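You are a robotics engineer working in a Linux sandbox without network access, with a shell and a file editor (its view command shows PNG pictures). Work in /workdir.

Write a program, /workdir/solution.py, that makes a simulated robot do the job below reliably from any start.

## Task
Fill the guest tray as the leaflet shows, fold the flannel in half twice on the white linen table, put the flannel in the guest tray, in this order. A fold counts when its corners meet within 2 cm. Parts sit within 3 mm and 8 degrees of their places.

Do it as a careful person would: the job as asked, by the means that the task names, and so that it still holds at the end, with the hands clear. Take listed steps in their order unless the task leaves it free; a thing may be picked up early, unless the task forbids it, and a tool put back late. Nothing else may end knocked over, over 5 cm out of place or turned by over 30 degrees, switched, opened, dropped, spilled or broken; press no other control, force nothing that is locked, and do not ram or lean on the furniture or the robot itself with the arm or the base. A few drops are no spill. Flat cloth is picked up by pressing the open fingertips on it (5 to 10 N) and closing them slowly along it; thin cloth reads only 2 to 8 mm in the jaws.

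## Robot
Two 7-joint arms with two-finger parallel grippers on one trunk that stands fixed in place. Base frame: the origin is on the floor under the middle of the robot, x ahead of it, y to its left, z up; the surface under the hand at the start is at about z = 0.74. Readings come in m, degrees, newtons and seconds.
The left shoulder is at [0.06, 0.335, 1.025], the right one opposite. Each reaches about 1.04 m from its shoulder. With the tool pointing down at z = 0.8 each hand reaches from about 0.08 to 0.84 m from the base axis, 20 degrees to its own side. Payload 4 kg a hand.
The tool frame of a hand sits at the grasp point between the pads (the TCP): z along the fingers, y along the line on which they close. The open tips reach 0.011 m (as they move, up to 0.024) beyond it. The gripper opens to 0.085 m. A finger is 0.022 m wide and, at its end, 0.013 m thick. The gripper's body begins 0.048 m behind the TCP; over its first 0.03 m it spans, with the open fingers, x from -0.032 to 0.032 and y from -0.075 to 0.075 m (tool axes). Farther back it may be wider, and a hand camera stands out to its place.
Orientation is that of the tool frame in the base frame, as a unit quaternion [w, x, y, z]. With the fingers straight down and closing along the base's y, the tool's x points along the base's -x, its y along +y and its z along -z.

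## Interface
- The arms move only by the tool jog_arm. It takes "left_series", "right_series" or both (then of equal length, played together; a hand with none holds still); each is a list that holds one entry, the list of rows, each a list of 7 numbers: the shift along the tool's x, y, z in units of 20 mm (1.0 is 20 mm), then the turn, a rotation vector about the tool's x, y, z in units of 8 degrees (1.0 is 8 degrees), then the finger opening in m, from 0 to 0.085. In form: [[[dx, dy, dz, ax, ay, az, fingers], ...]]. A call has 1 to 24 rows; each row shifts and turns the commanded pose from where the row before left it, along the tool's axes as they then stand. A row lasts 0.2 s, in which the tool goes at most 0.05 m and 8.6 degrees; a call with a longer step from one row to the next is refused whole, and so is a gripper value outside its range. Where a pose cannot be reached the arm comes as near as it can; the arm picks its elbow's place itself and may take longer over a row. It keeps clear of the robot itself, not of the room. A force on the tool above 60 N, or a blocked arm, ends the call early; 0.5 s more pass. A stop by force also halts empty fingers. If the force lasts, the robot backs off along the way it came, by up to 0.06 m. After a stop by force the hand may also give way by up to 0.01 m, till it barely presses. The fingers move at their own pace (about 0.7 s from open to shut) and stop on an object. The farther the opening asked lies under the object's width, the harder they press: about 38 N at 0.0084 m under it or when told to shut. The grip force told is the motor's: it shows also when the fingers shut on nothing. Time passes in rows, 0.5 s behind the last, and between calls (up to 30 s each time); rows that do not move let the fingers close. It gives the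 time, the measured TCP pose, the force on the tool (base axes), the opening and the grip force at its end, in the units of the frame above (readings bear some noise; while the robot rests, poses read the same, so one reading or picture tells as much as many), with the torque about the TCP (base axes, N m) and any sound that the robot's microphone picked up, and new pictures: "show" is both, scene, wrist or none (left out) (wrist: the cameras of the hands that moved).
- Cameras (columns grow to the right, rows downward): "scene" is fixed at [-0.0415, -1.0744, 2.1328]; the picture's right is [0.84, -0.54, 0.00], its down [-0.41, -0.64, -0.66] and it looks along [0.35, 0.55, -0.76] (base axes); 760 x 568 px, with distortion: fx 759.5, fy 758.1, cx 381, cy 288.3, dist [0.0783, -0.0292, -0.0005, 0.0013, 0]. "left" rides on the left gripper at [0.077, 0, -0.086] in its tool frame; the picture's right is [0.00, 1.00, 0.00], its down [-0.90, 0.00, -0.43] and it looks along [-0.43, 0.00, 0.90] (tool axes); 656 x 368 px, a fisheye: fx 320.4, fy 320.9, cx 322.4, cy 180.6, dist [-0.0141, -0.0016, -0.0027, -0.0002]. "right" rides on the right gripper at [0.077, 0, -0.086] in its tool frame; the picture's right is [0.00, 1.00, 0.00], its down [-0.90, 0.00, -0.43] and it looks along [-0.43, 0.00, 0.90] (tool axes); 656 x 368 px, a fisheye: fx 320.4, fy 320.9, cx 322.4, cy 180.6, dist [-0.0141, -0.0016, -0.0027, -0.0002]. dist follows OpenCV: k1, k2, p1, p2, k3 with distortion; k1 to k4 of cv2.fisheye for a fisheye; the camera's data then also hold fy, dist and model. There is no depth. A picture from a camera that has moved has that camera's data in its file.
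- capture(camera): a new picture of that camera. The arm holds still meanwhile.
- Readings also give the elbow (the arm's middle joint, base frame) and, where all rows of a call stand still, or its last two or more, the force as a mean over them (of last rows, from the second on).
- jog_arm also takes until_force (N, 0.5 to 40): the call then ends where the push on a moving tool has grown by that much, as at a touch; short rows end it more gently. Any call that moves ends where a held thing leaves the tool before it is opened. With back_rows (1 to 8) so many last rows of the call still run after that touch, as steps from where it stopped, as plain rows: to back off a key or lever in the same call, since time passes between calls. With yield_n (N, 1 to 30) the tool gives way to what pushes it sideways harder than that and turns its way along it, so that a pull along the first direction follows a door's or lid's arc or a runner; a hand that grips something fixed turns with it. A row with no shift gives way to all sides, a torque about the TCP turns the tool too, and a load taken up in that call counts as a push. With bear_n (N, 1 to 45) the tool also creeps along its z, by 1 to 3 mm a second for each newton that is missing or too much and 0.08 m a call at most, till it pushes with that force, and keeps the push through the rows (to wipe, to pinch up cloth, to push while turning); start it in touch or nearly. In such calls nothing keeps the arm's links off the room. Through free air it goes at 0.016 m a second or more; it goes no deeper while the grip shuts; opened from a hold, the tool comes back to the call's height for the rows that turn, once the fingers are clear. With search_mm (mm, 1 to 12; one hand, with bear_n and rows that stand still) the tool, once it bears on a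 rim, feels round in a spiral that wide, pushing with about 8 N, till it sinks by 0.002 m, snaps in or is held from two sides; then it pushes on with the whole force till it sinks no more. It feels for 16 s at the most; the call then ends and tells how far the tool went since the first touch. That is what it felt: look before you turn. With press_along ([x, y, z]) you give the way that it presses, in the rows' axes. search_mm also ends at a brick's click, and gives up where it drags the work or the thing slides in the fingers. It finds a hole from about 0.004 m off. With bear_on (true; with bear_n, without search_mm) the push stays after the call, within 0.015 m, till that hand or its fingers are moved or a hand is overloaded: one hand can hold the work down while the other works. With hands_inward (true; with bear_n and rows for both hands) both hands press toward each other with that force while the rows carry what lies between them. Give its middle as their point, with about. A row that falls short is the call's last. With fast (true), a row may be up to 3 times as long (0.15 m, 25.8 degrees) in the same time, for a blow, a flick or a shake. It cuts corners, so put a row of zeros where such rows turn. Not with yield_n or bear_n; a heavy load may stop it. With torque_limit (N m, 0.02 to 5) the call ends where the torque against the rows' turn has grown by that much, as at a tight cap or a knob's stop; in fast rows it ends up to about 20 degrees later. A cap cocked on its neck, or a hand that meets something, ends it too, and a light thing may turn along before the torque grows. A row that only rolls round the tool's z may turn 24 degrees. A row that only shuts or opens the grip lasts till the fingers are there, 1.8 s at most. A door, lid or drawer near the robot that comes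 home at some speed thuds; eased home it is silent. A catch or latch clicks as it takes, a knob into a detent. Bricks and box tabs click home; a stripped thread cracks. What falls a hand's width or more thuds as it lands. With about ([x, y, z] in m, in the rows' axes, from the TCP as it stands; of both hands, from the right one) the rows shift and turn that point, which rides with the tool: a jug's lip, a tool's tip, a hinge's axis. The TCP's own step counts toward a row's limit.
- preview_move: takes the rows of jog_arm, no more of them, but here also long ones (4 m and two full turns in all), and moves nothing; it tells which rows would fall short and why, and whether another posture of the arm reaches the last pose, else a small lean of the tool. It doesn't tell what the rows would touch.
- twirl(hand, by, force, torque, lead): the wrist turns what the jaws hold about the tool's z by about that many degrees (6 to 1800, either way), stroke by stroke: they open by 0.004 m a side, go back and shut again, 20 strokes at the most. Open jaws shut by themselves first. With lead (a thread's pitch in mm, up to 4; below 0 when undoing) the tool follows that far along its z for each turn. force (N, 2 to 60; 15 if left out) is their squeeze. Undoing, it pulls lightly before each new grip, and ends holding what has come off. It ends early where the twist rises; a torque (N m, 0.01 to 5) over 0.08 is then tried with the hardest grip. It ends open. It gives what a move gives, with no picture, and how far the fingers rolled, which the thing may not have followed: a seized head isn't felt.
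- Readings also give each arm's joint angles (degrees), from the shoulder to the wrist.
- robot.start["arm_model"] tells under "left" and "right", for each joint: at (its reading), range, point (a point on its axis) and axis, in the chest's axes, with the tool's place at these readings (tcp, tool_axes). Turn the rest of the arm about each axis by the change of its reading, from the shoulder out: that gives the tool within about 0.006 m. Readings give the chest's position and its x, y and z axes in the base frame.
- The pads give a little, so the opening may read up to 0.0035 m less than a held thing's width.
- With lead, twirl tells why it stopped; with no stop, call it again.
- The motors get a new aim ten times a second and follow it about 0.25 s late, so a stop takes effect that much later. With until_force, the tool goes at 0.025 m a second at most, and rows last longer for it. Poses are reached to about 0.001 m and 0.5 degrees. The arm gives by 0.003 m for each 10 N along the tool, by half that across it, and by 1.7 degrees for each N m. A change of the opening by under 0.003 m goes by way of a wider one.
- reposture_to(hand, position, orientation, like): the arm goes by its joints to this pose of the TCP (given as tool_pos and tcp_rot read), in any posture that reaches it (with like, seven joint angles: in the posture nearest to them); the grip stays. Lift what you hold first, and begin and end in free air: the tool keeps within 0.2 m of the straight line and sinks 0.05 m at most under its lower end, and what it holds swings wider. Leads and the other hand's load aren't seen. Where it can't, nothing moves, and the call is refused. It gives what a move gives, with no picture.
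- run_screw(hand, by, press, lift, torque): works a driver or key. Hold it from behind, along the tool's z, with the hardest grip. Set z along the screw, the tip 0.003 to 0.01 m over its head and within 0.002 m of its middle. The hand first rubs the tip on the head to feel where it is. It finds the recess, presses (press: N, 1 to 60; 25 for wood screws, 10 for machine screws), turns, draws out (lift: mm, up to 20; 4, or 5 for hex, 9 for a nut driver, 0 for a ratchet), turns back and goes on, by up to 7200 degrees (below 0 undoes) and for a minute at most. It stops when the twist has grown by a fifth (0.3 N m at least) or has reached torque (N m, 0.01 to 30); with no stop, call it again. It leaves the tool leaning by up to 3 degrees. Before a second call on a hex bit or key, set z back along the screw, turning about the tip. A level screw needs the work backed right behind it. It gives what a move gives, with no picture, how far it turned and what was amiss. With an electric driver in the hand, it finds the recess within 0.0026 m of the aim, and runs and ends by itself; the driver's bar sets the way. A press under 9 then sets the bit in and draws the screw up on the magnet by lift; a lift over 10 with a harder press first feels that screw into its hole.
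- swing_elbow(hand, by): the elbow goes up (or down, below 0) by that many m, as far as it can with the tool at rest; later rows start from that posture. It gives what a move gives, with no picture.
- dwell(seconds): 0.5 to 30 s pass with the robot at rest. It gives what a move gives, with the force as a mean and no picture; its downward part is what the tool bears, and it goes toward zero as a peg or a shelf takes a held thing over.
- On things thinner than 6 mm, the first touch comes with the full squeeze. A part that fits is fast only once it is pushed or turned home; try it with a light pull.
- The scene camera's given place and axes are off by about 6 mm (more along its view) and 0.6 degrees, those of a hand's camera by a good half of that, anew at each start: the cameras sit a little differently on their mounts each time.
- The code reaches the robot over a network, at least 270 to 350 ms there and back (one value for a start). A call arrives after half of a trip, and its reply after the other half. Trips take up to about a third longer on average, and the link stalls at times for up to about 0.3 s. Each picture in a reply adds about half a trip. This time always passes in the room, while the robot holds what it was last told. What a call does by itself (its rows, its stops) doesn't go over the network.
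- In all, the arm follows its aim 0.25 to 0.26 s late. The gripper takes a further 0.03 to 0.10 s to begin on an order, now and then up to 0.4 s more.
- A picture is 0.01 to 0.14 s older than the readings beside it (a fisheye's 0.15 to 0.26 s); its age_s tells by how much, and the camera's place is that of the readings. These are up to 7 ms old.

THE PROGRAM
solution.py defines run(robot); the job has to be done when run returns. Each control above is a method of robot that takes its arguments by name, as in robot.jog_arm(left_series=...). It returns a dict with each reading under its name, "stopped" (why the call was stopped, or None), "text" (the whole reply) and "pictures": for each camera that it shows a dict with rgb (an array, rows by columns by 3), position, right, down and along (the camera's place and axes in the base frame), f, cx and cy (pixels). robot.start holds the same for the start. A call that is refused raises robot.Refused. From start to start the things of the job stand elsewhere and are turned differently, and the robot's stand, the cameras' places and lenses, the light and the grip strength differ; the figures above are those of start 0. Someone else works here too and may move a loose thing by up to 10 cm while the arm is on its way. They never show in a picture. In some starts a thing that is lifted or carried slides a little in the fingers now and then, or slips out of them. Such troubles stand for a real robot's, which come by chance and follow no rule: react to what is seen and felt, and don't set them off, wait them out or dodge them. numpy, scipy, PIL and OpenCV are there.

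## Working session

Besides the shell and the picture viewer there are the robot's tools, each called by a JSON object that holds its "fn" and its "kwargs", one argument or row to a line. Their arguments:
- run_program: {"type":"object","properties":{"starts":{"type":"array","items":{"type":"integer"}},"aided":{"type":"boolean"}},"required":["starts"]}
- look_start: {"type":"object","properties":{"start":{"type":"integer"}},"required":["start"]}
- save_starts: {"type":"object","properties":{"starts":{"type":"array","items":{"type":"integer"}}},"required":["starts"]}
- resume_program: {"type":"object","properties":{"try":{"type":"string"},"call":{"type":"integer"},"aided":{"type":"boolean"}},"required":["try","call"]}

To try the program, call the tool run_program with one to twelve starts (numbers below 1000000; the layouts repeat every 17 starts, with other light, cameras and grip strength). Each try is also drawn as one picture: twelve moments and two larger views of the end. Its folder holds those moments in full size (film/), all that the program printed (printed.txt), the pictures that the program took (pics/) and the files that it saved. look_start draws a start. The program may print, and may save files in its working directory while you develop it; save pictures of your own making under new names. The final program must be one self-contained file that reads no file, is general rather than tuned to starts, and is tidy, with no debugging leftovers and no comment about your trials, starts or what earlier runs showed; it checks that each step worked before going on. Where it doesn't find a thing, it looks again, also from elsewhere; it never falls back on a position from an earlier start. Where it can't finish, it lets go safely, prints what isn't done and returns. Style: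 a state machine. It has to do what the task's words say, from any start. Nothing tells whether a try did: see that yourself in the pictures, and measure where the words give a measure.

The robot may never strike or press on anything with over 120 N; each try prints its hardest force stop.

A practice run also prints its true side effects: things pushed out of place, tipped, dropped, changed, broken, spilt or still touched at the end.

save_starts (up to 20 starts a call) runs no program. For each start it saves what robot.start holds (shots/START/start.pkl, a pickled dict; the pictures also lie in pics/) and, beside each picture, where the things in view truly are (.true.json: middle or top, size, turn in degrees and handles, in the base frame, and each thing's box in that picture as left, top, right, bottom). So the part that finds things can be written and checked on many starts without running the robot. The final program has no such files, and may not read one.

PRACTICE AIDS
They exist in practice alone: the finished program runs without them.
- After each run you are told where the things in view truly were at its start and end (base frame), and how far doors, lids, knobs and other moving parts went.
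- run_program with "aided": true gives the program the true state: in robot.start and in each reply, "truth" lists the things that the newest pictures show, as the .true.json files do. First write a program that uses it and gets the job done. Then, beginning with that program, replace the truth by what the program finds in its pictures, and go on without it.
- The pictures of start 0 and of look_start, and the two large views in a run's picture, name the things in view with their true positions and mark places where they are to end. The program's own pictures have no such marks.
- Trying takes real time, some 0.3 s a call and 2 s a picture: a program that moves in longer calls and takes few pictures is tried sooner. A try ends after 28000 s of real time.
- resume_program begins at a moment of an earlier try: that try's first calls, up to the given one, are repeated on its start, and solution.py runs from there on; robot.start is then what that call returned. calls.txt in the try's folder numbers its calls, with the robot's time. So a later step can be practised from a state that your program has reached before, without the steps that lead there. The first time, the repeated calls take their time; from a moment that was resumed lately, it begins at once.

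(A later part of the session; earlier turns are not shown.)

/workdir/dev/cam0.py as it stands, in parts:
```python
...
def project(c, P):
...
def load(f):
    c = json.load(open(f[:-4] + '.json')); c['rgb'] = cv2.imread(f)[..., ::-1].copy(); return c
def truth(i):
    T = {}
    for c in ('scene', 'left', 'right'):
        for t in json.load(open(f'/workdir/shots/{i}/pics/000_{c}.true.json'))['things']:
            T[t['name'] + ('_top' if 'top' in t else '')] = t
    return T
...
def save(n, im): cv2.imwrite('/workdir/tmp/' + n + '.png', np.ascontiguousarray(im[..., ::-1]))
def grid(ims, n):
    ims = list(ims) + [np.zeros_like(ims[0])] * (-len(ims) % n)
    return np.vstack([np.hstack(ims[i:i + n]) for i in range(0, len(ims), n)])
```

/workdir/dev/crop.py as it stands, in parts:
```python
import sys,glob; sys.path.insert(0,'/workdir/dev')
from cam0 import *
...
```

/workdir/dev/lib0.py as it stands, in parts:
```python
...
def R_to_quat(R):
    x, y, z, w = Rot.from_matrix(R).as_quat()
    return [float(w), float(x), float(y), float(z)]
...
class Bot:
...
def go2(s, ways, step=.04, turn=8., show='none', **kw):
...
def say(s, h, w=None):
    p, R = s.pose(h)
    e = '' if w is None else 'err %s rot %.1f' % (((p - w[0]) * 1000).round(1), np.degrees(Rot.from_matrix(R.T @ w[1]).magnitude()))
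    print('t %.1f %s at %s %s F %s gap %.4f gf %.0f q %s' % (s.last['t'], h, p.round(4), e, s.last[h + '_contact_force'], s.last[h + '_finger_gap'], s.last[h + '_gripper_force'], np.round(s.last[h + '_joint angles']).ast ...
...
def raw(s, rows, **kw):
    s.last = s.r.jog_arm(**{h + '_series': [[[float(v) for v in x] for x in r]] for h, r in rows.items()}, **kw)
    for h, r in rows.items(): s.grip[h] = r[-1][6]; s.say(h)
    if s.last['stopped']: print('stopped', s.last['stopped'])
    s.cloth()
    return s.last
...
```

View /workdir/tmp/a.png

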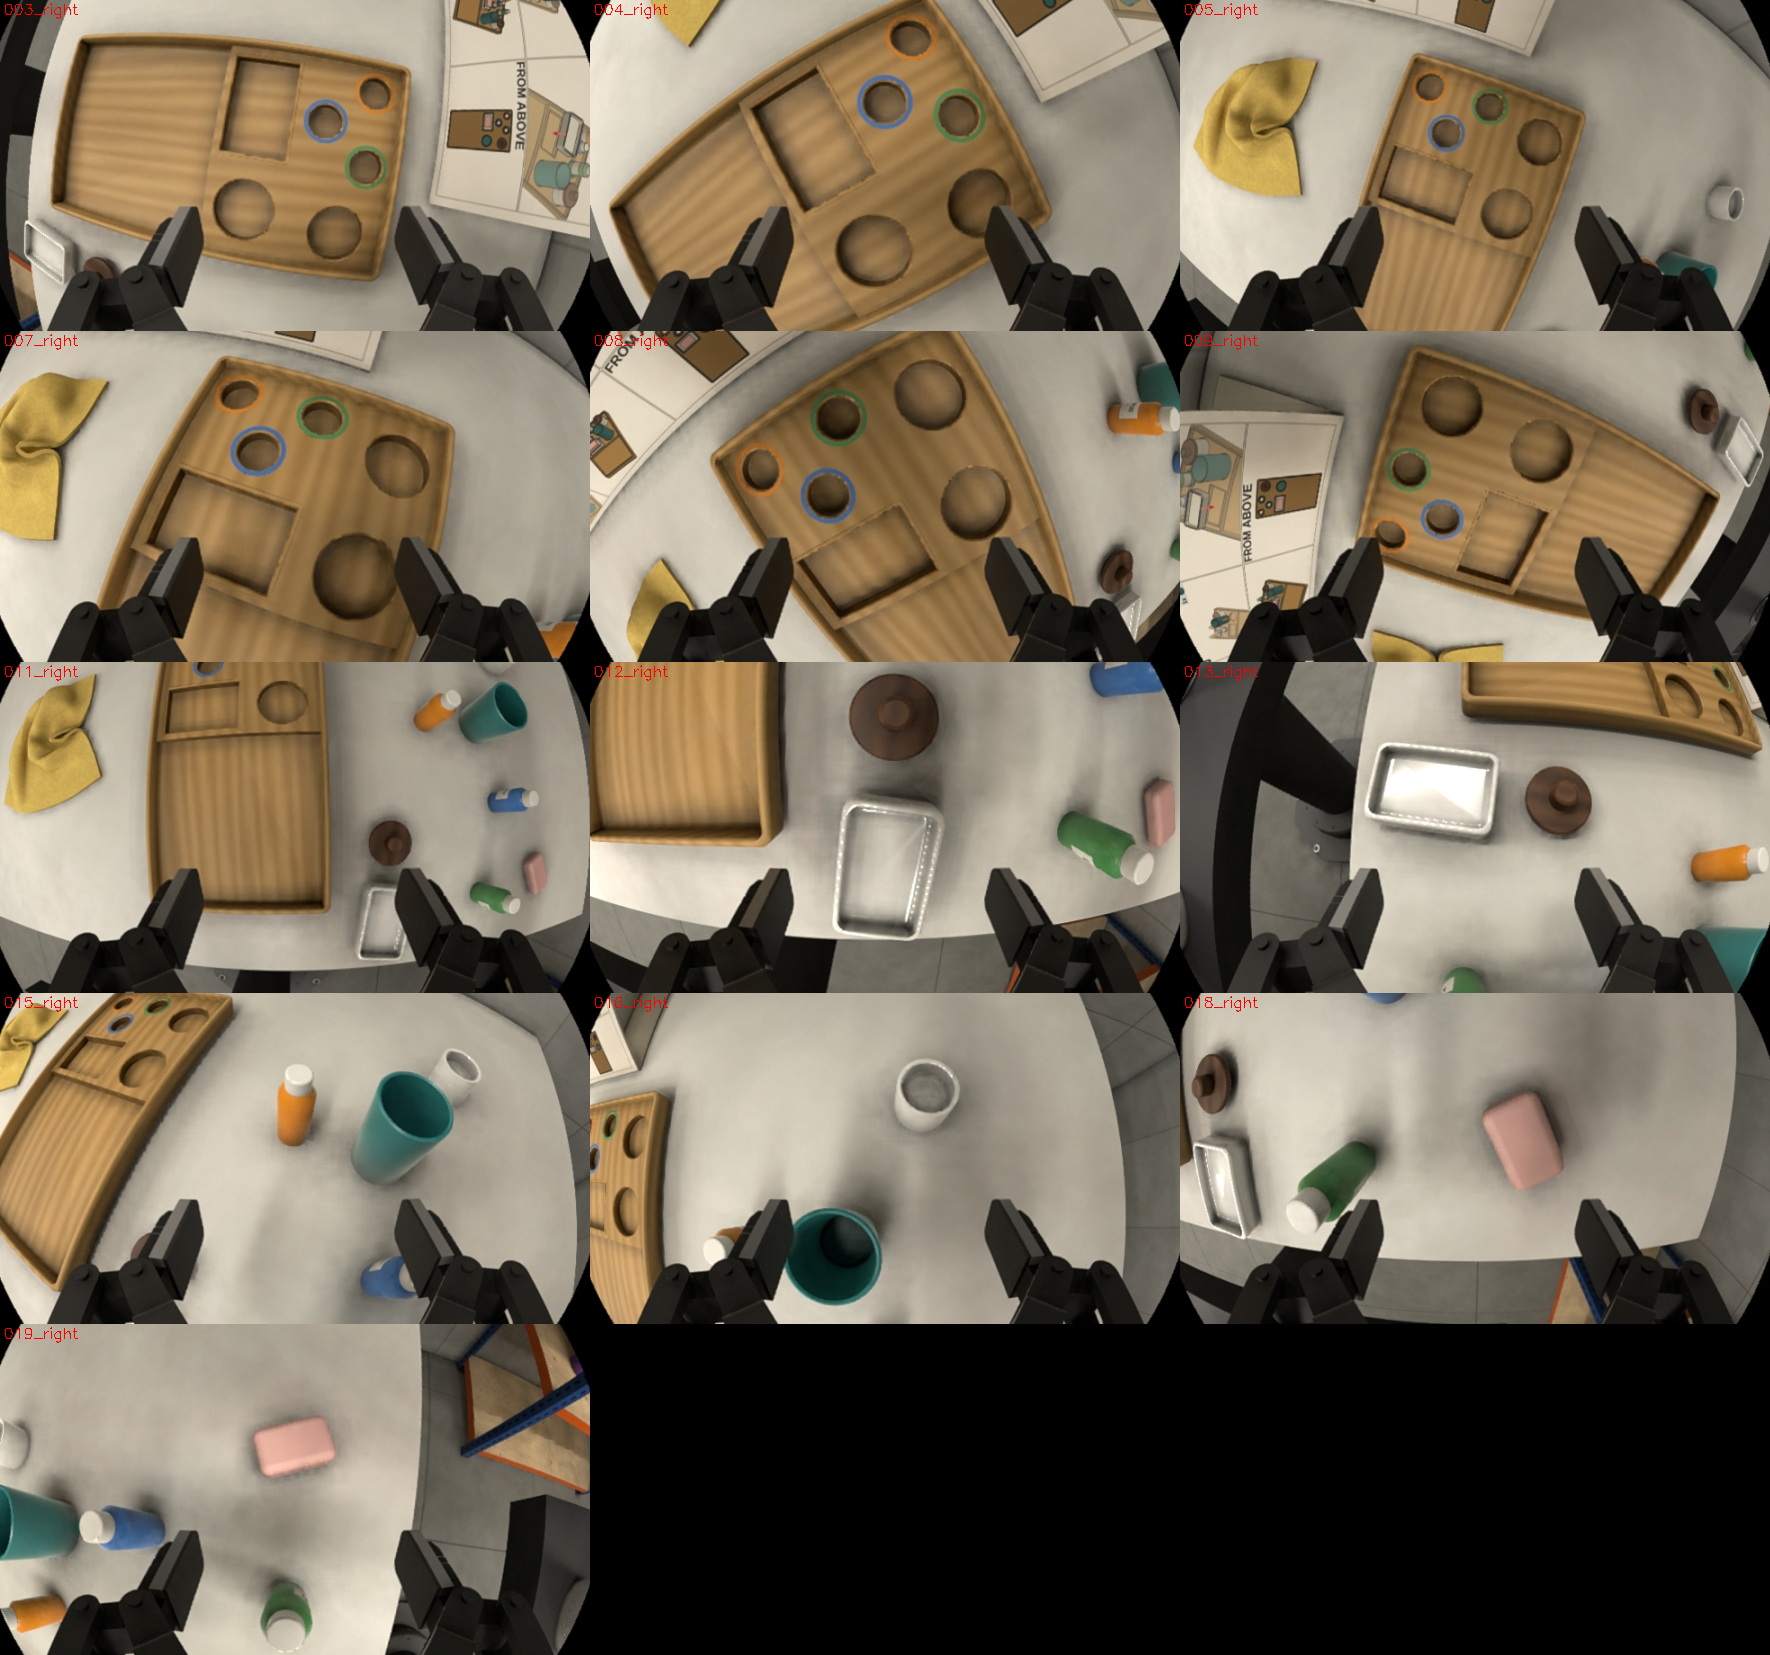

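```bash
cd /workdir && python3 - <<'EOF'
import sys; sys.path.insert(0,'dev')
from cam0 import *
ims=[]
def plane(c,o,ex,ey,w=.2,h=.26,res=.0005):
    u=(np.arange(int(w/res))+.5)*res-w/2; v=h-.03-(np.arange(int(h/res))+.5)*res
    U,V=np.meshgrid(u,v); P=np.array(o)+U[...,None]*np.array(ex)+V[...,None]*np.array(ey)
    uv=project(c,P).astype(np.float32)
    im=cv2.remap(c['rgb'],uv[...,0],uv[...,1],cv2.INTER_CUBIC)
    im=(255*(im/255.)**.55).astype(np.uint8)
    for k in range(-10,11):
        x=int((k*.01+w/2)/res); cv2.line(im,(x,int((h-.03)/res)-(8 if k%5 else 20)),(x,int((h-.03)/res)),(255,0,0),1)
    for k in range(-3,24):
        y=int((h-.03-k*.01)/res); cv2.line(im,(0,y),(8 if k%5 else 400,y),(255,0,0),1)
    return im
for n in ('023','026','029','033','036','039'):
    c=load(f'runs/017_start14/pics/{n}_left.png')
    ims.append(plane(c,[.5,-.05+.011,.95],[-1,0,0],[0,0,1]))
save('a',grid(ims,3))
EOF
```

```text
(no output)
```

View /workdir/tmp/a.png

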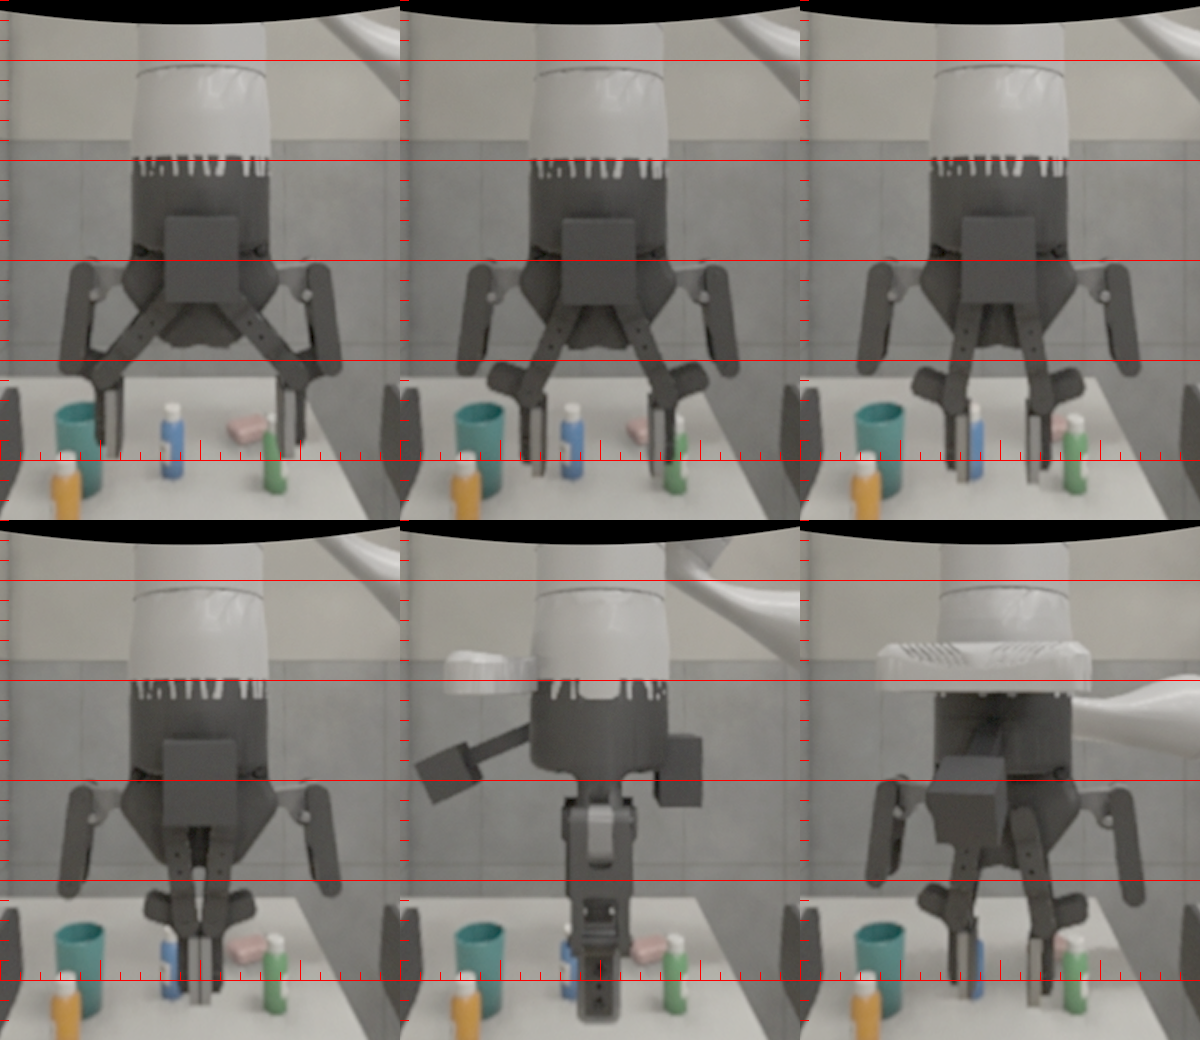

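```bash
cd /workdir && python3 - <<'EOF'
import sys; sys.path.insert(0,'dev')
from cam0 import *
T=truth(14)
c=load('runs/017_start14/pics/023_left.png'); print({k:v for k,v in c.items() if k!='rgb'})
im=cv2.resize(c['rgb'],None,fx=2.4,fy=2.4,interpolation=cv2.INTER_CUBIC)
def mark(P,col):
    for p in project(c,np.array(P)): cv2.circle(im,tuple(int(v) for v in (p+.5)*2.4),3,col,-1)
for k in ('small lotion bottle','small conditioner bottle','small shampoo bottle','rinsing tumbler'):
    t=T[k]; mark([[*t['centre'][:2],z] for z in t['foot_top_z']],(255,0,0))
mark([[.4993+s*.0425,-.0498+d,.9506-.011] for s in(-1,1) for d in (-.011,.011)],(0,0,255))
c2=load('runs/017_start14/pics/023_right.png'); print({k:v for k,v in c2.items() if k!='rgb'})
im2=cv2.resize(c2['rgb'],None,fx=2.4,fy=2.4,interpolation=cv2.INTER_CUBIC)
for p in project(c2,np.array([[.4993+s*.0425,-.0498+d,.9506-.011] for s in(-1,1) for d in (-.011,.011)])): cv2.circle(im2,tuple(int(v) for v in (p+.5)*2.4),3,(0,0,255),-1)
save('a',np.vstack([im[300:,300:1300],im2[400:,300:1300]]))
EOF
```

```text
{'position': [0.5027, 0.2101, 1.0898], 'right': [-1.0, -0.0013, 0.0053], 'down': [-0.0055, 0.2609, -0.9654], 'along': [-0.0002, -0.9654, -0.2609], 'f': 320.4, 'cx': 322.4, 'cy': 180.6, 'fy': 320.9, 'dist': [-0.0141, -0.0016, -0.0027, -0.0002], 'model': 'fisheye', 'age_s': 0.228}
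{'position': [0.5006, -0.1269, 1.0368], 'right': [-1.0, 0.002, -0.0014], 'down': [0.0012, 0.9025, 0.4306], 'along': [0.0021, 0.4306, -0.9025], 'f': 320.4, 'cx': 322.4, 'cy': 180.6, 'fy': 320.9, 'dist': [-0.0141, -0.0016, -0.0027, -0.0002], 'model': 'fisheye', 'age_s': 0.224}
```

View /workdir/tmp/a.png

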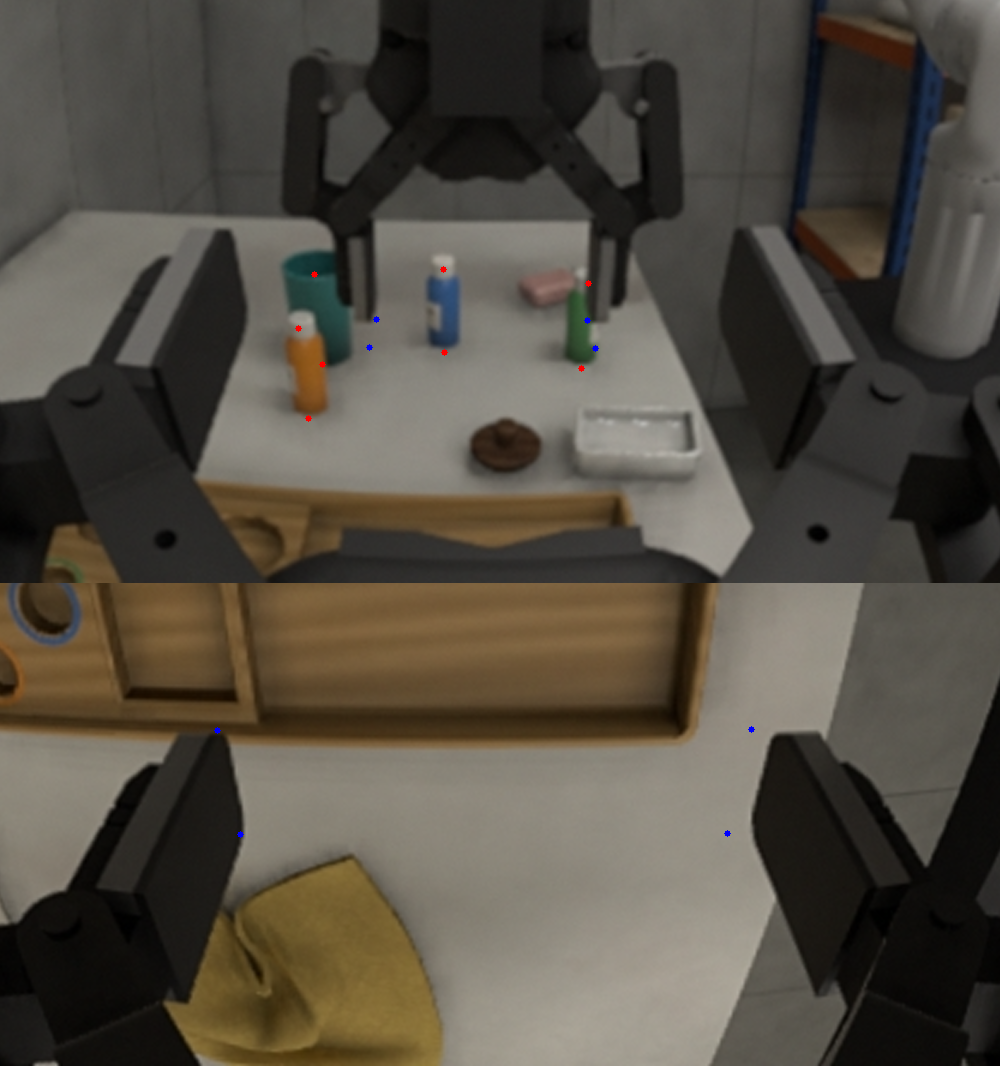

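```bash
cd /workdir
cat > dev/fit0.py <<'EOF'
import sys; sys.path.insert(0,'/workdir/dev')
from cam0 import *
from scipy.spatial.transform import Rotation as Rot
from scipy.optimize import least_squares
from scipy.ndimage import map_coordinates
def proj(c,P,m):
    q=(np.asarray(P,float)-c['position'])@np.array([c['right'],c['down'],c['along']]).T
    q=Rot.from_rotvec(m[3:]).apply(q.reshape(-1,3)).reshape(q.shape)+m[:3]
    k=c['dist']; r=np.hypot(q[...,0],q[...,1])+1e-12; th=np.arctan2(r,q[...,2]); t2=np.minimum(th,1.3)**2
    s=th*(1+t2*(k[0]+t2*(k[1]+t2*(k[2]+t2*k[3]))))/r
    return np.stack([c['f']*q[...,0]*s+c['cx'],c['fy']*q[...,1]*s+c['cy']],-1)
def samp(im,uv):
    sh=uv.shape[:-1]; uv=uv.reshape(1,-1,2).astype(np.float32)
    return np.stack([map_coordinates(im[...,k],[uv[0,:,1],uv[0,:,0]],order=1,mode='nearest') for k in range(3)],-1).reshape(*sh,3)
def edges(c,uv,n,rng):
    s=np.arange(-rng-1,rng+1.01,.5)
    pr=samp(c['L'],uv[:,None]+s[None,:,None]*n[:,None])
    d=pr[:,2:]-pr[:,:-2]; s=s[1:-1]
    g=np.sqrt(d[...,0]**2*.3+d[...,1]**2*4+d[...,2]**2*4)
    i=np.argmax((g*np.exp(-.5*(s/rng)**2))[:,1:-1],1)+1; j=np.arange(len(i))
    a,b,e=g[j,i-1],g[j,i],g[j,i+1]
    ok=(b>=a)&(b>=e)&(b>.03)
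    off=s[i]+.5*np.clip(.5*(a-e)/np.minimum(a-2*b+e,-1e-9),-.5,.5)
    return off,ok
def prep(c):
    L=np.log(cv2.GaussianBlur(c['rgb'].astype(np.float32),(0,0),.7)+8)
    c['L']=np.dstack([L.mean(-1),(L[...,0]-L[...,1]),(L[...,0]+L[...,1])/2-L[...,2]])
    m=np.ones(c['rgb'].shape[:2],np.uint8); 
    cv2.fillPoly(m,[np.array([[192,220],[236,220],[236,290],[210,368],[30,368],[60,285],[140,270]]),np.array([[430,220],[480,220],[530,270],[610,285],[640,368],[455,368],[430,290]])],0)
    m[335:]=0; m[:4]=0; yy,xx=np.mgrid[:368,:656]; m[np.hypot(xx-322,yy-180)>315]=0
    c['ok']=m; return c
def vis(c,uv):
    u=np.round(uv).astype(int); ok=(u[:,0]>=0)&(u[:,0]<656)&(u[:,1]>=0)&(u[:,1]<368)
    ok[ok]=c['ok'][u[ok,1],u[ok,0]]>0; return ok
EOF
python3 - <<'EOF'
import sys; sys.path.insert(0,'/workdir/dev')
from fit0 import *
cs=[prep(load(f'runs/017_start14/pics/{n}_right.png')) for n in ('003','004','005','007','008','009','011','023','021')]
names=['x','y','a','ou','ov','gu','gv','bu','bv','ro','ri','zr','L','W','zt','zb']+['m%d'%i for i in range(6)]
p0=np.array([.588,-.033,0.005,.149,.069,.1495,.0025,.1075,.0355,.0195,.015,.759,.18,.1,.766,.742]+[0]*6,float)
A=np.linspace(0,2*np.pi,40,endpoint=False)
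def model(p,c,side=None):
    d=dict(zip(names,p)); P=[];Tn=[]
    for k in 'ogb':
        for r in (d['ro'],d['ri']):
            P.append(np.c_[d[k+'u']+r*np.cos(A),d[k+'v']+r*np.sin(A),A*0+d['zr']]); Tn.append(np.c_[-np.sin(A),np.cos(A),A*0])
    R=Rot.from_euler('z',d['a']).as_matrix(); o=np.array([d['x'],d['y'],0])
    cl=(np.array(c['position'])-[.588,-.033,0])
    for ax,h,l in ((0,d['L'],.085),(1,d['W'],.165)):
        for s in(-1,1):
            t=np.linspace(-l,l,int(l*500)); Q=np.zeros((len(t),3)); Q[:,ax]=s*h; Q[:,1-ax]=t
            Q[:,2]=d['zb'] if s*cl[ax]>(.18,.1)[ax] else d['zt']; P.append(Q); T=np.zeros_like(Q); T[:,1-ax]=1; Tn.append(T)
    return np.vstack(P)@R.T+o,np.vstack(Tn)@R.T
p=p0.copy()
for it,rng in enumerate((8,6,4,3,2,2,2)):
    obs=[]
    for c in cs:
        P,T=model(p,c); uv=proj(c,P,p[-6:]); t=proj(c,P+T*1e-4,p[-6:])-uv; n=np.c_[-t[:,1],t[:,0]]/np.linalg.norm(t,axis=1)[:,None]
        off,ok=edges(c,uv,n,rng); ok&=vis(c,uv)
        if it<2: ok[:240]=False
        obs.append((ok,uv+n*off[:,None],n))
    sig=np.array([1,1,1]+[.003 if it>1 else 1e-5]*13+[.005]*3+[.01]*3)
    def res(p,split=False):
        r=[((proj(c,model(p,c)[0],p[-6:])-e)*n).sum(1)[ok] for c,(ok,e,n) in zip(cs,obs)]
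        return r if split else np.concatenate(r+[(p-p0)/sig])
    p=least_squares(res,p,loss='soft_l1',f_scale=.5,x_scale=sig.clip(0,.01)).x
print({k:round(v,4) for k,v in zip(names,p)}); print([round(float(np.median(np.abs(r))),2) for r in res(p,True)])
pickle.dump(p,open('tmp/p017.pkl','wb'))
m=p[-6:]
def orth(c,z,cen,w,h,rs):
    u=(np.arange(int(w/rs))+.5)*rs-w/2; v=h/2-(np.arange(int(h/rs))+.5)*rs; U,V=np.meshgrid(u,v)
    R=Rot.from_euler('z',p[2]).as_matrix()
    P=np.dstack([cen[0]+V,cen[1]-U,U*0+z])@R.T+[p[0],p[1],0]; uv=proj(c,P,m).astype(np.float32)
    im=cv2.remap(c['rgb'],uv[...,0],uv[...,1],cv2.INTER_CUBIC).astype(float); im[cv2.remap(c['ok'],uv[...,0],uv[...,1],cv2.INTER_NEAREST)==0]=np.nan; return im
im=np.nan_to_num(np.nanmean([orth(c,p[11]-.0005,(.09,0),.22,.2,.0002) for c in cs[:6]],0)*1.4).clip(0,255).astype(np.uint8)
for k in range(0,1100,50):
    cv2.line(im,(k,0),(k,10),(255,0,0),1); cv2.line(im,(0,k),(10,k),(255,0,0),1)
save('a',im)
EOF
```

```text
{'x': np.float64(0.5898), 'y': np.float64(-0.0338), 'a': np.float64(0.0149), 'ou': np.float64(0.1504), 'ov': np.float64(0.069), 'gu': np.float64(0.1497), 'gv': np.float64(0.0019), 'bu': np.float64(0.1078), 'bv': np.float64(0.0357), 'ro': np.float64(0.0195), 'ri': np.float64(0.015), 'zr': np.float64(0.759), 'L': np.float64(0.1798), 'W': np.float64(0.0997), 'zt': np.float64(0.7672), 'zb': np.float64(0.7441), 'm0': np.float64(0.0074), 'm1': np.float64(-0.003), 'm2': np.float64(-0.001), 'm3': np.float64(-0.0042), 'm4': np.float64(-0.0111), 'm5': np.float64(0.0111)}
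[0.47, 0.36, 0.37, 0.54, 0.34, 0.53, 0.52, 0.34, 0.28]
```

View /workdir/tmp/a.png

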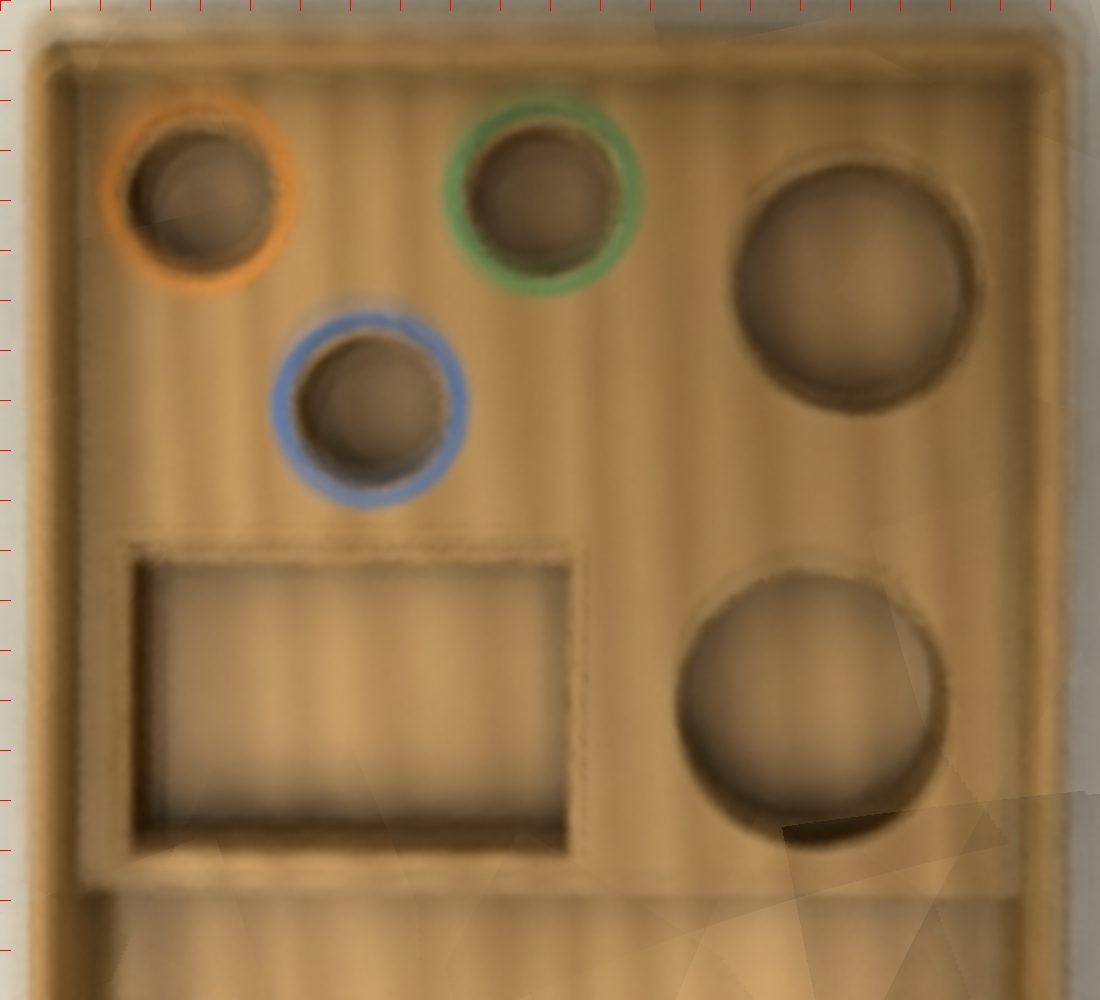

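```bash
cd /workdir && cat dev/lib0.py - > solution.py <<'EOF'

CAM = np.array([.077, 0, -.086])
def view(target, xaz, dist, off=0.):
    R = T(xaz, 25.5 + off)
    ax = R @ np.array([-.43, 0, .903])
    return (np.array(target) - dist * ax - R @ CAM, R)
def run(robot):
    b = Bot(robot)
    P = np.array([.588 + .09, -.033, .758])
    b.go2({'right': [([.45, -.25, 1.05], T(120, 10)), ([.5, -.2, 1.0], T(90, 20)), view(P, 80, .25, 0)]}, show='wrist')
    Z = [0] * 6 + [.085]
    def rec(): print(b.last['right_tool_pos'], b.last['right_tcp_rot'], b.last['pictures']['right']['position'], b.last['pictures']['right']['along'], b.last['pictures']['right']['right'], b.last['right_joint angles'])
    rec()
    b.raw({'right': [Z] * 3}, show='wrist'); rec()
    for k in range(5):
        d = np.zeros(7); d[k % 3] = .8
        b.raw({'right': [Z + d, Z - d] + [Z] * (3 if k < 4 else 0)}, show='wrist'); rec()
    b.raw({'right': [Z] * 3}, show='wrist'); rec()
    t = time.time()
    b.last = robot.swing_elbow(hand='right', by=.3); b.say('right'); print(b.last['text'][:600])
    b.raw({'right': [Z] * 2}, show='wrist'); rec()
    p, R = view(P, -30, .25, 0)
    b.last = robot.reposture_to(hand='right', position=[float(v) for v in p], orientation=R_to_quat(R), like=[25, 35, 0, 82, 0, 38, -55]); b.say('right', (p, R)); print(b.last['text'][:600])
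    b.raw({'right': [Z] * 2}, show='wrist'); rec()
    p, R = np.array([.45, -.45, .93]), T(60)
    b.last = robot.reposture_to(hand='right', position=[float(v) for v in p], orientation=R_to_quat(R), like=[-15, 25, 0, 110, 0, 45, 75]); b.say('right', (p, R))
EOF
```

```text
(no output)
```

{"fn": "run_program", "kwargs": {
  "starts": [14]
}}

```text
start 14: the program ran to its end; ended at 42 s after 13 calls; force stops 0; side effects: none; picture: runs/018_start14/film.png
truly, at the start (base frame, m): guest tray middle [0.588, -0.033, 0.754], turned -90.0 degrees; guest soap dish middle [0.39, -0.198, 0.753], turned -8.0 degrees; guest soap middle [0.428, -0.448, 0.751], turned -154.0 degrees; rinsing tumbler middle [0.63, -0.338, 0.783], turned -85.0 degrees; cotton pad jar middle [0.748, -0.402, 0.763], turned 24.0 degrees; jar lid middle [0.48, -0.204, 0.755], turned -6.0 degrees; small shampoo bottle middle [0.627, -0.259, 0.78], turned 81.0 degrees; small conditioner bottle middle [0.528, -0.364, 0.78], turned 97.0 degrees; small lotion bottle middle [0.412, -0.337, 0.78], turned -82.0 degrees; flannel middle [0.63, 0.277, 0.755]; white linen table top [0.685, 0.05, 0.74], turned 90.0 degrees; guest tray top [0.507, -0.034, 0.746], turned -90.0 degrees
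truly, at the end (base frame, m): guest tray middle [0.588, -0.033, 0.754], turned -90.0 degrees; guest soap dish middle [0.39, -0.198, 0.753], turned -8.0 degrees; guest soap middle [0.428, -0.448, 0.751], turned -154.0 degrees; rinsing tumbler middle [0.63, -0.338, 0.783], turned -85.0 degrees; cotton pad jar middle [0.748, -0.402, 0.763], turned 24.0 degrees; jar lid middle [0.48, -0.204, 0.755], turned -6.0 degrees; small shampoo bottle middle [0.627, -0.259, 0.78], turned 81.0 degrees; small conditioner bottle middle [0.528, -0.364, 0.78], turned 97.0 degrees; small lotion bottle middle [0.412, -0.337, 0.78], turned -82.0 degrees; flannel middle [0.63, 0.277, 0.755]; white linen table top [0.685, 0.05, 0.74], turned 90.0 degrees; guest tray top [0.507, -0.034, 0.746], turned -90.0 degrees
5.1, 55.4, -41.9, 63.8, 13.6, 56.3, 55.6]
t 18.7 right at [ 0.6727 -0.065   0.8964]  F [0.0, -0.3, 0.9] gap 0.0851 gf 0 q [ -5  55 -42  64  14  56  56]
[0.6727, -0.065, 0.8964] [-0.14, 0.748, 0.626, 0.168] [ 0.6797 -0.033   1.0075] [ 5.0e-04 -4.3e-03 -1.0e+00] [ 0.984  -0.178   0.0012] [-5.1, 55.4, -41.9, 63.8, 13.5, 56.3, 55.6]
t 21.5 right at [ 0.6724 -0.0646  0.8962]  F [0.8, -0.2, -0.1] gap 0.0851 gf 0 q [ 13  49   0  65 -27  59  80]
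t: 21.5
left_tool_pos: [0.4322, 0.1571, 1.0699]
left_tcp_rot: [0.0, -0.001, 1.0, 0.0]
left_contact_force: [0.5, 0.0, 0.5]
left_wrist_torque: [0.03, 0.01, -0.02]
left_finger_gap: 0.0854
left_gripper_force: 0.0
left_joint angles: [-4.2, 18.0, -40.0, 85.0, 11.6, 81.2, 143.8]
left_elbow: [0.1849, 0.3452, 1.4258]
right_tool_pos: [0.6724, -0.0646, 0.8962]
right_tcp_rot: [-0.14, 0.748, 0.627, 0.168]
right_contact_force: [0.8, -0.2, -0.1]
right_wrist_torque: [0.0, 0.03, 0.04]
right_finger_gap: 0.0851
right_gripper_force: 0.1
right_joint angles: [12.6, 48.8, -0.4, 64.9, -27.0, 58.9, 79.7]
right_elbow: 
t 22.8 right at [ 0.6724 -0.0648  0.896 ]  F [0.1, -0.2, -0.6] gap 0.0851 gf 0 q [ 13  49   0  65 -27  59  80]
[0.6724, -0.0648, 0.896] [-0.141, 0.748, 0.627, 0.168] [ 0.6795 -0.0326  1.0071] [ 1.e-04 -4.e-03 -1.e+00] [ 9.841e-01 -1.779e-01  8.000e-04] [12.6, 48.8, -0.5, 64.9, -26.9, 58.9, 79.7]
t 31.7 right at [ 0.6497 -0.0166  0.8974] err [-0.   0.1  0.1] rot 0.3 F [0.4, 0.1, 0.4] gap 0.0851 gf 0 q [ 45  49  14  64  14  58 -73]
t: 31.7
left_tool_pos: [0.4322, 0.1571, 1.0699]
left_tcp_rot: [0.0, -0.001, 1.0, 0.0]
left_contact_force: [-0.5, 0.1, 0.5]
left_wrist_torque: [-0.01, 0.0, 0.03]
left_finger_gap: 0.0854
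left_gripper_force: 0.1
left_joint angles: [-4.2, 18.0, -40.0, 85.0, 11.6, 81.2, 143.8]
left_elbow: [0.1849, 0.3452, 1.4258]
right_tool_pos: [0.6497, -0.0166, 0.8974]
right_tcp_rot: [0.056, 0.943, -0.251, 0.211]
right_contact_force: [0.4, 0.1, 0.4]
right_wrist_torque: [0.0, -0.02, -0.02]
right_finger_gap: 0.0851
right_gripper_force: 0.0
right_joint angles: [45.0, 49.4, 14.3, 64.2, 14.4, 57.8, -73.0]
right_elbow:
t 33.0 right at [ 0.6497 -0.0167  0.8972]  F [-0.7, -0.4, -0.6] gap 0.0851 gf 0 q [ 45  49  14  64  14  58 -73]
[0.6497, -0.0167, 0.8972] [0.056, 0.944, -0.25, 0.21] [ 0.6798 -0.0331  1.008 ] [-0.0051  0.0016 -1.    ] [-0.4988 -0.8667  0.0011] [45.0, 49.4, 14.3, 64.2, 14.4, 57.8, -73.0]
t 41.7 right at [ 0.4504 -0.4497  0.9303] err [0.4 0.3 0.3] rot 0.3 F [0.5, 0.1, 1.3] gap 0.0851 gf 0 q [-20  21  -4 104   2  55  76]
```

```bash
cd /workdir && cat runs/018*/printed.txt | cut -c1-300; cat runs/018*/calls.txt; python3 - <<'EOF'
import sys,glob; sys.path.insert(0,'/workdir/dev')
from fit0 import *
fs=sorted(glob.glob('runs/018*/pics/*right.png'))[1:10]
cs=[load(f) for f in fs]
g=lambda c:cv2.cvtColor(c['rgb'],cv2.COLOR_RGB2GRAY)
ref=cs[1]; P=np.array([[.738,.035,.758],[.6955,.003,.758],[.738,-.03,.758],[.636,-.083,.758],[.41,.066,.765],[.768,.066,.765]])
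p0=project(ref,P).astype(np.float32)
for f,c in zip(fs,cs):
    p1,st,er=cv2.calcOpticalFlowPyrLK(g(ref),g(c),p0,None,winSize=(61,61),maxLevel=1)
    print(f[-13:],c['age_s'],'image',(p1-p0).mean(0).round(2),'reading',(project(c,P)-p0).mean(0).round(2))
EOF
```

```text
t 5.3 right at [ 0.672  -0.0662  0.8971] err [-0.3 -1.1 -0.2] rot 0.3 F [0.7, 0.1, -0.2] gap 0.0851 gf 0 q [ -5  55 -40  64  12  56  57]
[0.672, -0.0662, 0.8971] [-0.14, 0.748, 0.626, 0.168] [ 0.6791 -0.034   1.0078] [ 0.0012 -0.0042 -1.    ] [ 0.984  -0.1783  0.0018] [-4.8, 54.9, -40.5, 64.1, 12.0, 56.1, 56.6]
t 7.6 right at [ 0.6715 -0.0651  0.896 ]  F [-0.6, 0.1, 0.4] gap 0.0851 gf 0 q [ -5  55 -40  64  12  56  56]
[0.6715, -0.0651, 0.896] [-0.14, 0.748, 0.626, 0.168] [ 0.6786 -0.0328  1.0065] [ 0.0011 -0.0042 -1.    ] [ 0.9839 -0.1783  0.0018] [-4.7, 55.0, -40.5, 64.2, 12.0, 55.9, 56.5]
t 9.6 right at [ 0.6722 -0.0649  0.8961]  F [-0.2, 0.0, -0.3] gap 0.0851 gf 0 q [ -5  55 -40  64  12  56  56]
[0.6722, -0.0649, 0.8961] [-0.14, 0.748, 0.626, 0.168] [ 0.6791 -0.0326  1.0068] [ 6.0e-04 -4.3e-03 -1.0e+00] [ 0.984  -0.1782  0.0014] [-4.6, 55.0, -40.4, 64.0, 12.0, 56.0, 56.5]
t 11.6 right at [ 0.672  -0.065   0.8963]  F [-0.1, -0.1, -0.6] gap 0.0851 gf 0 q [ -5  55 -40  64  12  56  57]
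[0.672, -0.065, 0.8963] [-0.14, 0.748, 0.626, 0.168] [ 0.6789 -0.0328  1.007 ] [ 8.0e-04 -4.3e-03 -1.0e+00] [ 0.984  -0.1781  0.0016] [-4.6, 55.0, -40.4, 64.1, 11.9, 56.0, 56.6]
t 13.7 right at [ 0.672  -0.065   0.8974]  F [-0.1, 0.6, 1.1] gap 0.0851 gf 0 q [ -5  55 -40  64  12  56  57]
[0.672, -0.065, 0.8974] [-0.14, 0.748, 0.626, 0.168] [ 0.679  -0.0328  1.0082] [ 8.0e-04 -4.1e-03 -1.0e+00] [ 0.984  -0.1781  0.0015] [-4.6, 54.8, -40.3, 64.0, 11.8, 56.1, 56.6]
t 15.8 right at [ 0.6719 -0.065   0.8969]  F [0.7, -0.5, -0.2] gap 0.0851 gf 0 q [ -5  55 -42  64  14  56  56]
[0.6719, -0.065, 0.8969] [-0.14, 0.748, 0.626, 0.168] [ 0.6789 -0.0325  1.0076] [ 0.001  -0.0041 -1.    ] [ 0.9841 -0.1776  0.0016] [-5.2, 55.4, -42.0, 64.0, 13.6, 56.2, 55.5]
t 17.2 right at [ 0.6726 -0.0655  0.8962]  F [-0.6, -0.7, -1.1] gap 0.0851 gf 0 q [ -5  55 -42  64  14  56  56]
[0.6726, -0.0655, 0.8962] [-0.139, 0.748, 0.626, 0.168] [ 0.6796 -0.0333  1.0072] [ 3.0e-04 -5.4e-03 -1.0e+00] [ 0.9839 -0.1785  0.0011] [-5.1, 55.4, -41.9, 63.8, 13.6, 56.3, 55.6]
t 18.7 right at [ 0.6727 -0.065   0.8964]  F [0.0, -0.3, 0.9] gap 0.0851 gf 0 q [ -5  55 -42  64  14  56  56]
[0.6727, -0.065, 0.8964] [-0.14, 0.748, 0.626, 0.168] [ 0.6797 -0.033   1.0075] [ 5.0e-04 -4.3e-03 -1.0e+00] [ 0.984  -0.178   0.0012] [-5.1, 55.4, -41.9, 63.8, 13.5, 56.3, 55.6]
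t 21.5 right at [ 0.6724 -0.0646  0.8962]  F [0.8, -0.2, -0.1] gap 0.0851 gf 0 q [ 13  49   0  65 -27  59  80]
t: 21.5
left_tool_pos: [0.4322, 0.1571, 1.0699]
left_tcp_rot: [0.0, -0.001, 1.0, 0.0]
left_contact_force: [0.5, 0.0, 0.5]
left_wrist_torque: [0.03, 0.01, -0.02]
left_finger_gap: 0.0854
left_gripper_force: 0.0
left_joint angles: [-4.2, 18.0, -40.0, 85.0, 11.6, 81.2, 143.8]
left_elbow: [0.1849, 0.3452, 1.4258]
right_tool_pos: [0.6724, -0.0646, 0.8962]
right_tcp_rot: [-0.14, 0.748, 0.627, 0.168]
right_contact_force: [0.8, -0.2, -0.1]
right_wrist_torque: [0.0, 0.03, 0.04]
right_finger_gap: 0.0851
right_gripper_force: 0.1
right_joint angles: [12.6, 48.8, -0.4, 64.9, -27.0, 58.9, 79.7]
right_elbow: 
t 22.8 right at [ 0.6724 -0.0648  0.896 ]  F [0.1, -0.2, -0.6] gap 0.0851 gf 0 q [ 13  49   0  65 -27  59  80]
[0.6724, -0.0648, 0.896] [-0.141, 0.748, 0.627, 0.168] [ 0.6795 -0.0326  1.0071] [ 1.e-04 -4.e-03 -1.e+00] [ 9.841e-01 -1.779e-01  8.000e-04] [12.6, 48.8, -0.5, 64.9, -26.9, 58.9, 79.7]
t 31.7 right at [ 0.6497 -0.0166  0.8974] err [-0.   0.1  0.1] rot 0.3 F [0.4, 0.1, 0.4] gap 0.0851 gf 0 q [ 45  49  14  64  14  58 -73]
t: 31.7
left_tool_pos: [0.4322, 0.1571, 1.0699]
left_tcp_rot: [0.0, -0.001, 1.0, 0.0]
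left_contact_force: [-0.5, 0.1, 0.5]
left_wrist_torque: [-0.01, 0.0, 0.03]
left_finger_gap: 0.0854
left_gripper_force: 0.1
left_joint angles: [-4.2, 18.0, -40.0, 85.0, 11.6, 81.2, 143.8]
left_elbow: [0.1849, 0.3452, 1.4258]
right_tool_pos: [0.6497, -0.0166, 0.8974]
right_tcp_rot: [0.056, 0.943, -0.251, 0.211]
right_contact_force: [0.4, 0.1, 0.4]
right_wrist_torque: [0.0, -0.02, -0.02]
right_finger_gap: 0.0851
right_gripper_force: 0.0
right_joint angles: [45.0, 49.4, 14.3, 64.2, 14.4, 57.8, -73.0]
right_elbow:
t 33.0 right at [ 0.6497 -0.0167  0.8972]  F [-0.7, -0.4, -0.6] gap 0.0851 gf 0 q [ 45  49  14  64  14  58 -73]
[0.6497, -0.0167, 0.8972] [0.056, 0.944, -0.25, 0.21] [ 0.6798 -0.0331  1.008 ] [-0.0051  0.0016 -1.    ] [-0.4988 -0.8667  0.0011] [45.0, 49.4, 14.3, 64.2, 14.4, 57.8, -73.0]
t 41.7 right at [ 0.4504 -0.4497  0.9303] err [0.4 0.3 0.3] rot 0.3 F [0.5, 0.1, 1.3] gap 0.0851 gf 0 q [-20  21  -4 104   2  55  76]
1 5.3 s jog_arm
2 7.6 s jog_arm
3 9.6 s jog_arm
4 11.6 s jog_arm
5 13.7 s jog_arm
6 15.8 s jog_arm
7 17.2 s jog_arm
8 18.7 s jog_arm
9 21.5 s swing_elbow
10 22.8 s jog_arm
11 31.7 s reposture_to
12 33.0 s jog_arm
13 41.7 s reposture_to
001_right.png 0.217 image [ 0.65 -0.15] reading [-0.81 -1.07]
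003_right.png 0.238 image [0. 0.] reading [-0.  0.]
004_right.png 0.235 image [0.14 0.82] reading [-0.37  0.3 ]
005_right.png 0.208 image [0.19 0.28] reading [-0.26  0.1 ]
007_right.png 0.225 image [0.37 0.69] reading [-0.35  0.33]
008_right.png 0.218 image [0.42 0.86] reading [-0.18  0.58]
009_right.png 0.223 image [0.14 2.07] reading [-0.99 -0.69]
011_right.png 0.208 image [-0.25  0.52] reading [-1.04  0.06]
013_right.png 0.208 image [-0.03  0.81] reading [-0.61  0.48]
```

```bash
cd /workdir
cat dev/lib0.py - > solution.py <<'EOF'

CAM = np.array([.077, 0, -.086])
def view(target, xaz, dist, off=0.):
    R = T(xaz, 25.5 + off)
    ax = R @ np.array([-.43, 0, .903])
    return (np.array(target) - dist * ax - R @ CAM, R)
def run(robot):
    b = Bot(robot)
    Z = [0] * 6 + [.085]
    def look(*ws):
        b.go2({'right': list(ws)}); b.raw({'right': [Z] * 2}, show='wrist')
    P = np.array([.588 + .09, -.033, .758])
    look(([.45, -.25, 1.05], T(120, 10)), ([.5, -.2, 1.0], T(90, 20)), view(P, 100, .25, 0))
    for xaz, d, off in ((60, .2, 0), (20, .3, 0), (20, .2, 15), (-30, .2, -10), (-70, .25, -20)):
        look(view(P, xaz, d, off))
    look(([.5, -.1, .95], T(-70, 10)), view([.48, -.204, .755], -70, .17, 0))
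    look(view([.48, -.204, .755], -70, .18, 45))
    look(view([.41, -.2, .755], -90, .2, 40))
    look(view([.63, -.3, .78], -50, .23, 50))
    look(([.6, -.2, .95], T(-50, 20)), view([.748, -.402, .77], -60, .17, 20))
    look(([.6, -.4, .95], T(-50, 20)), view([.428, -.448, .75], -90, .17, -15))
    look(view([.428, -.448, .75], -120, .25, 10))
EOF
```

```text
(no output)
```

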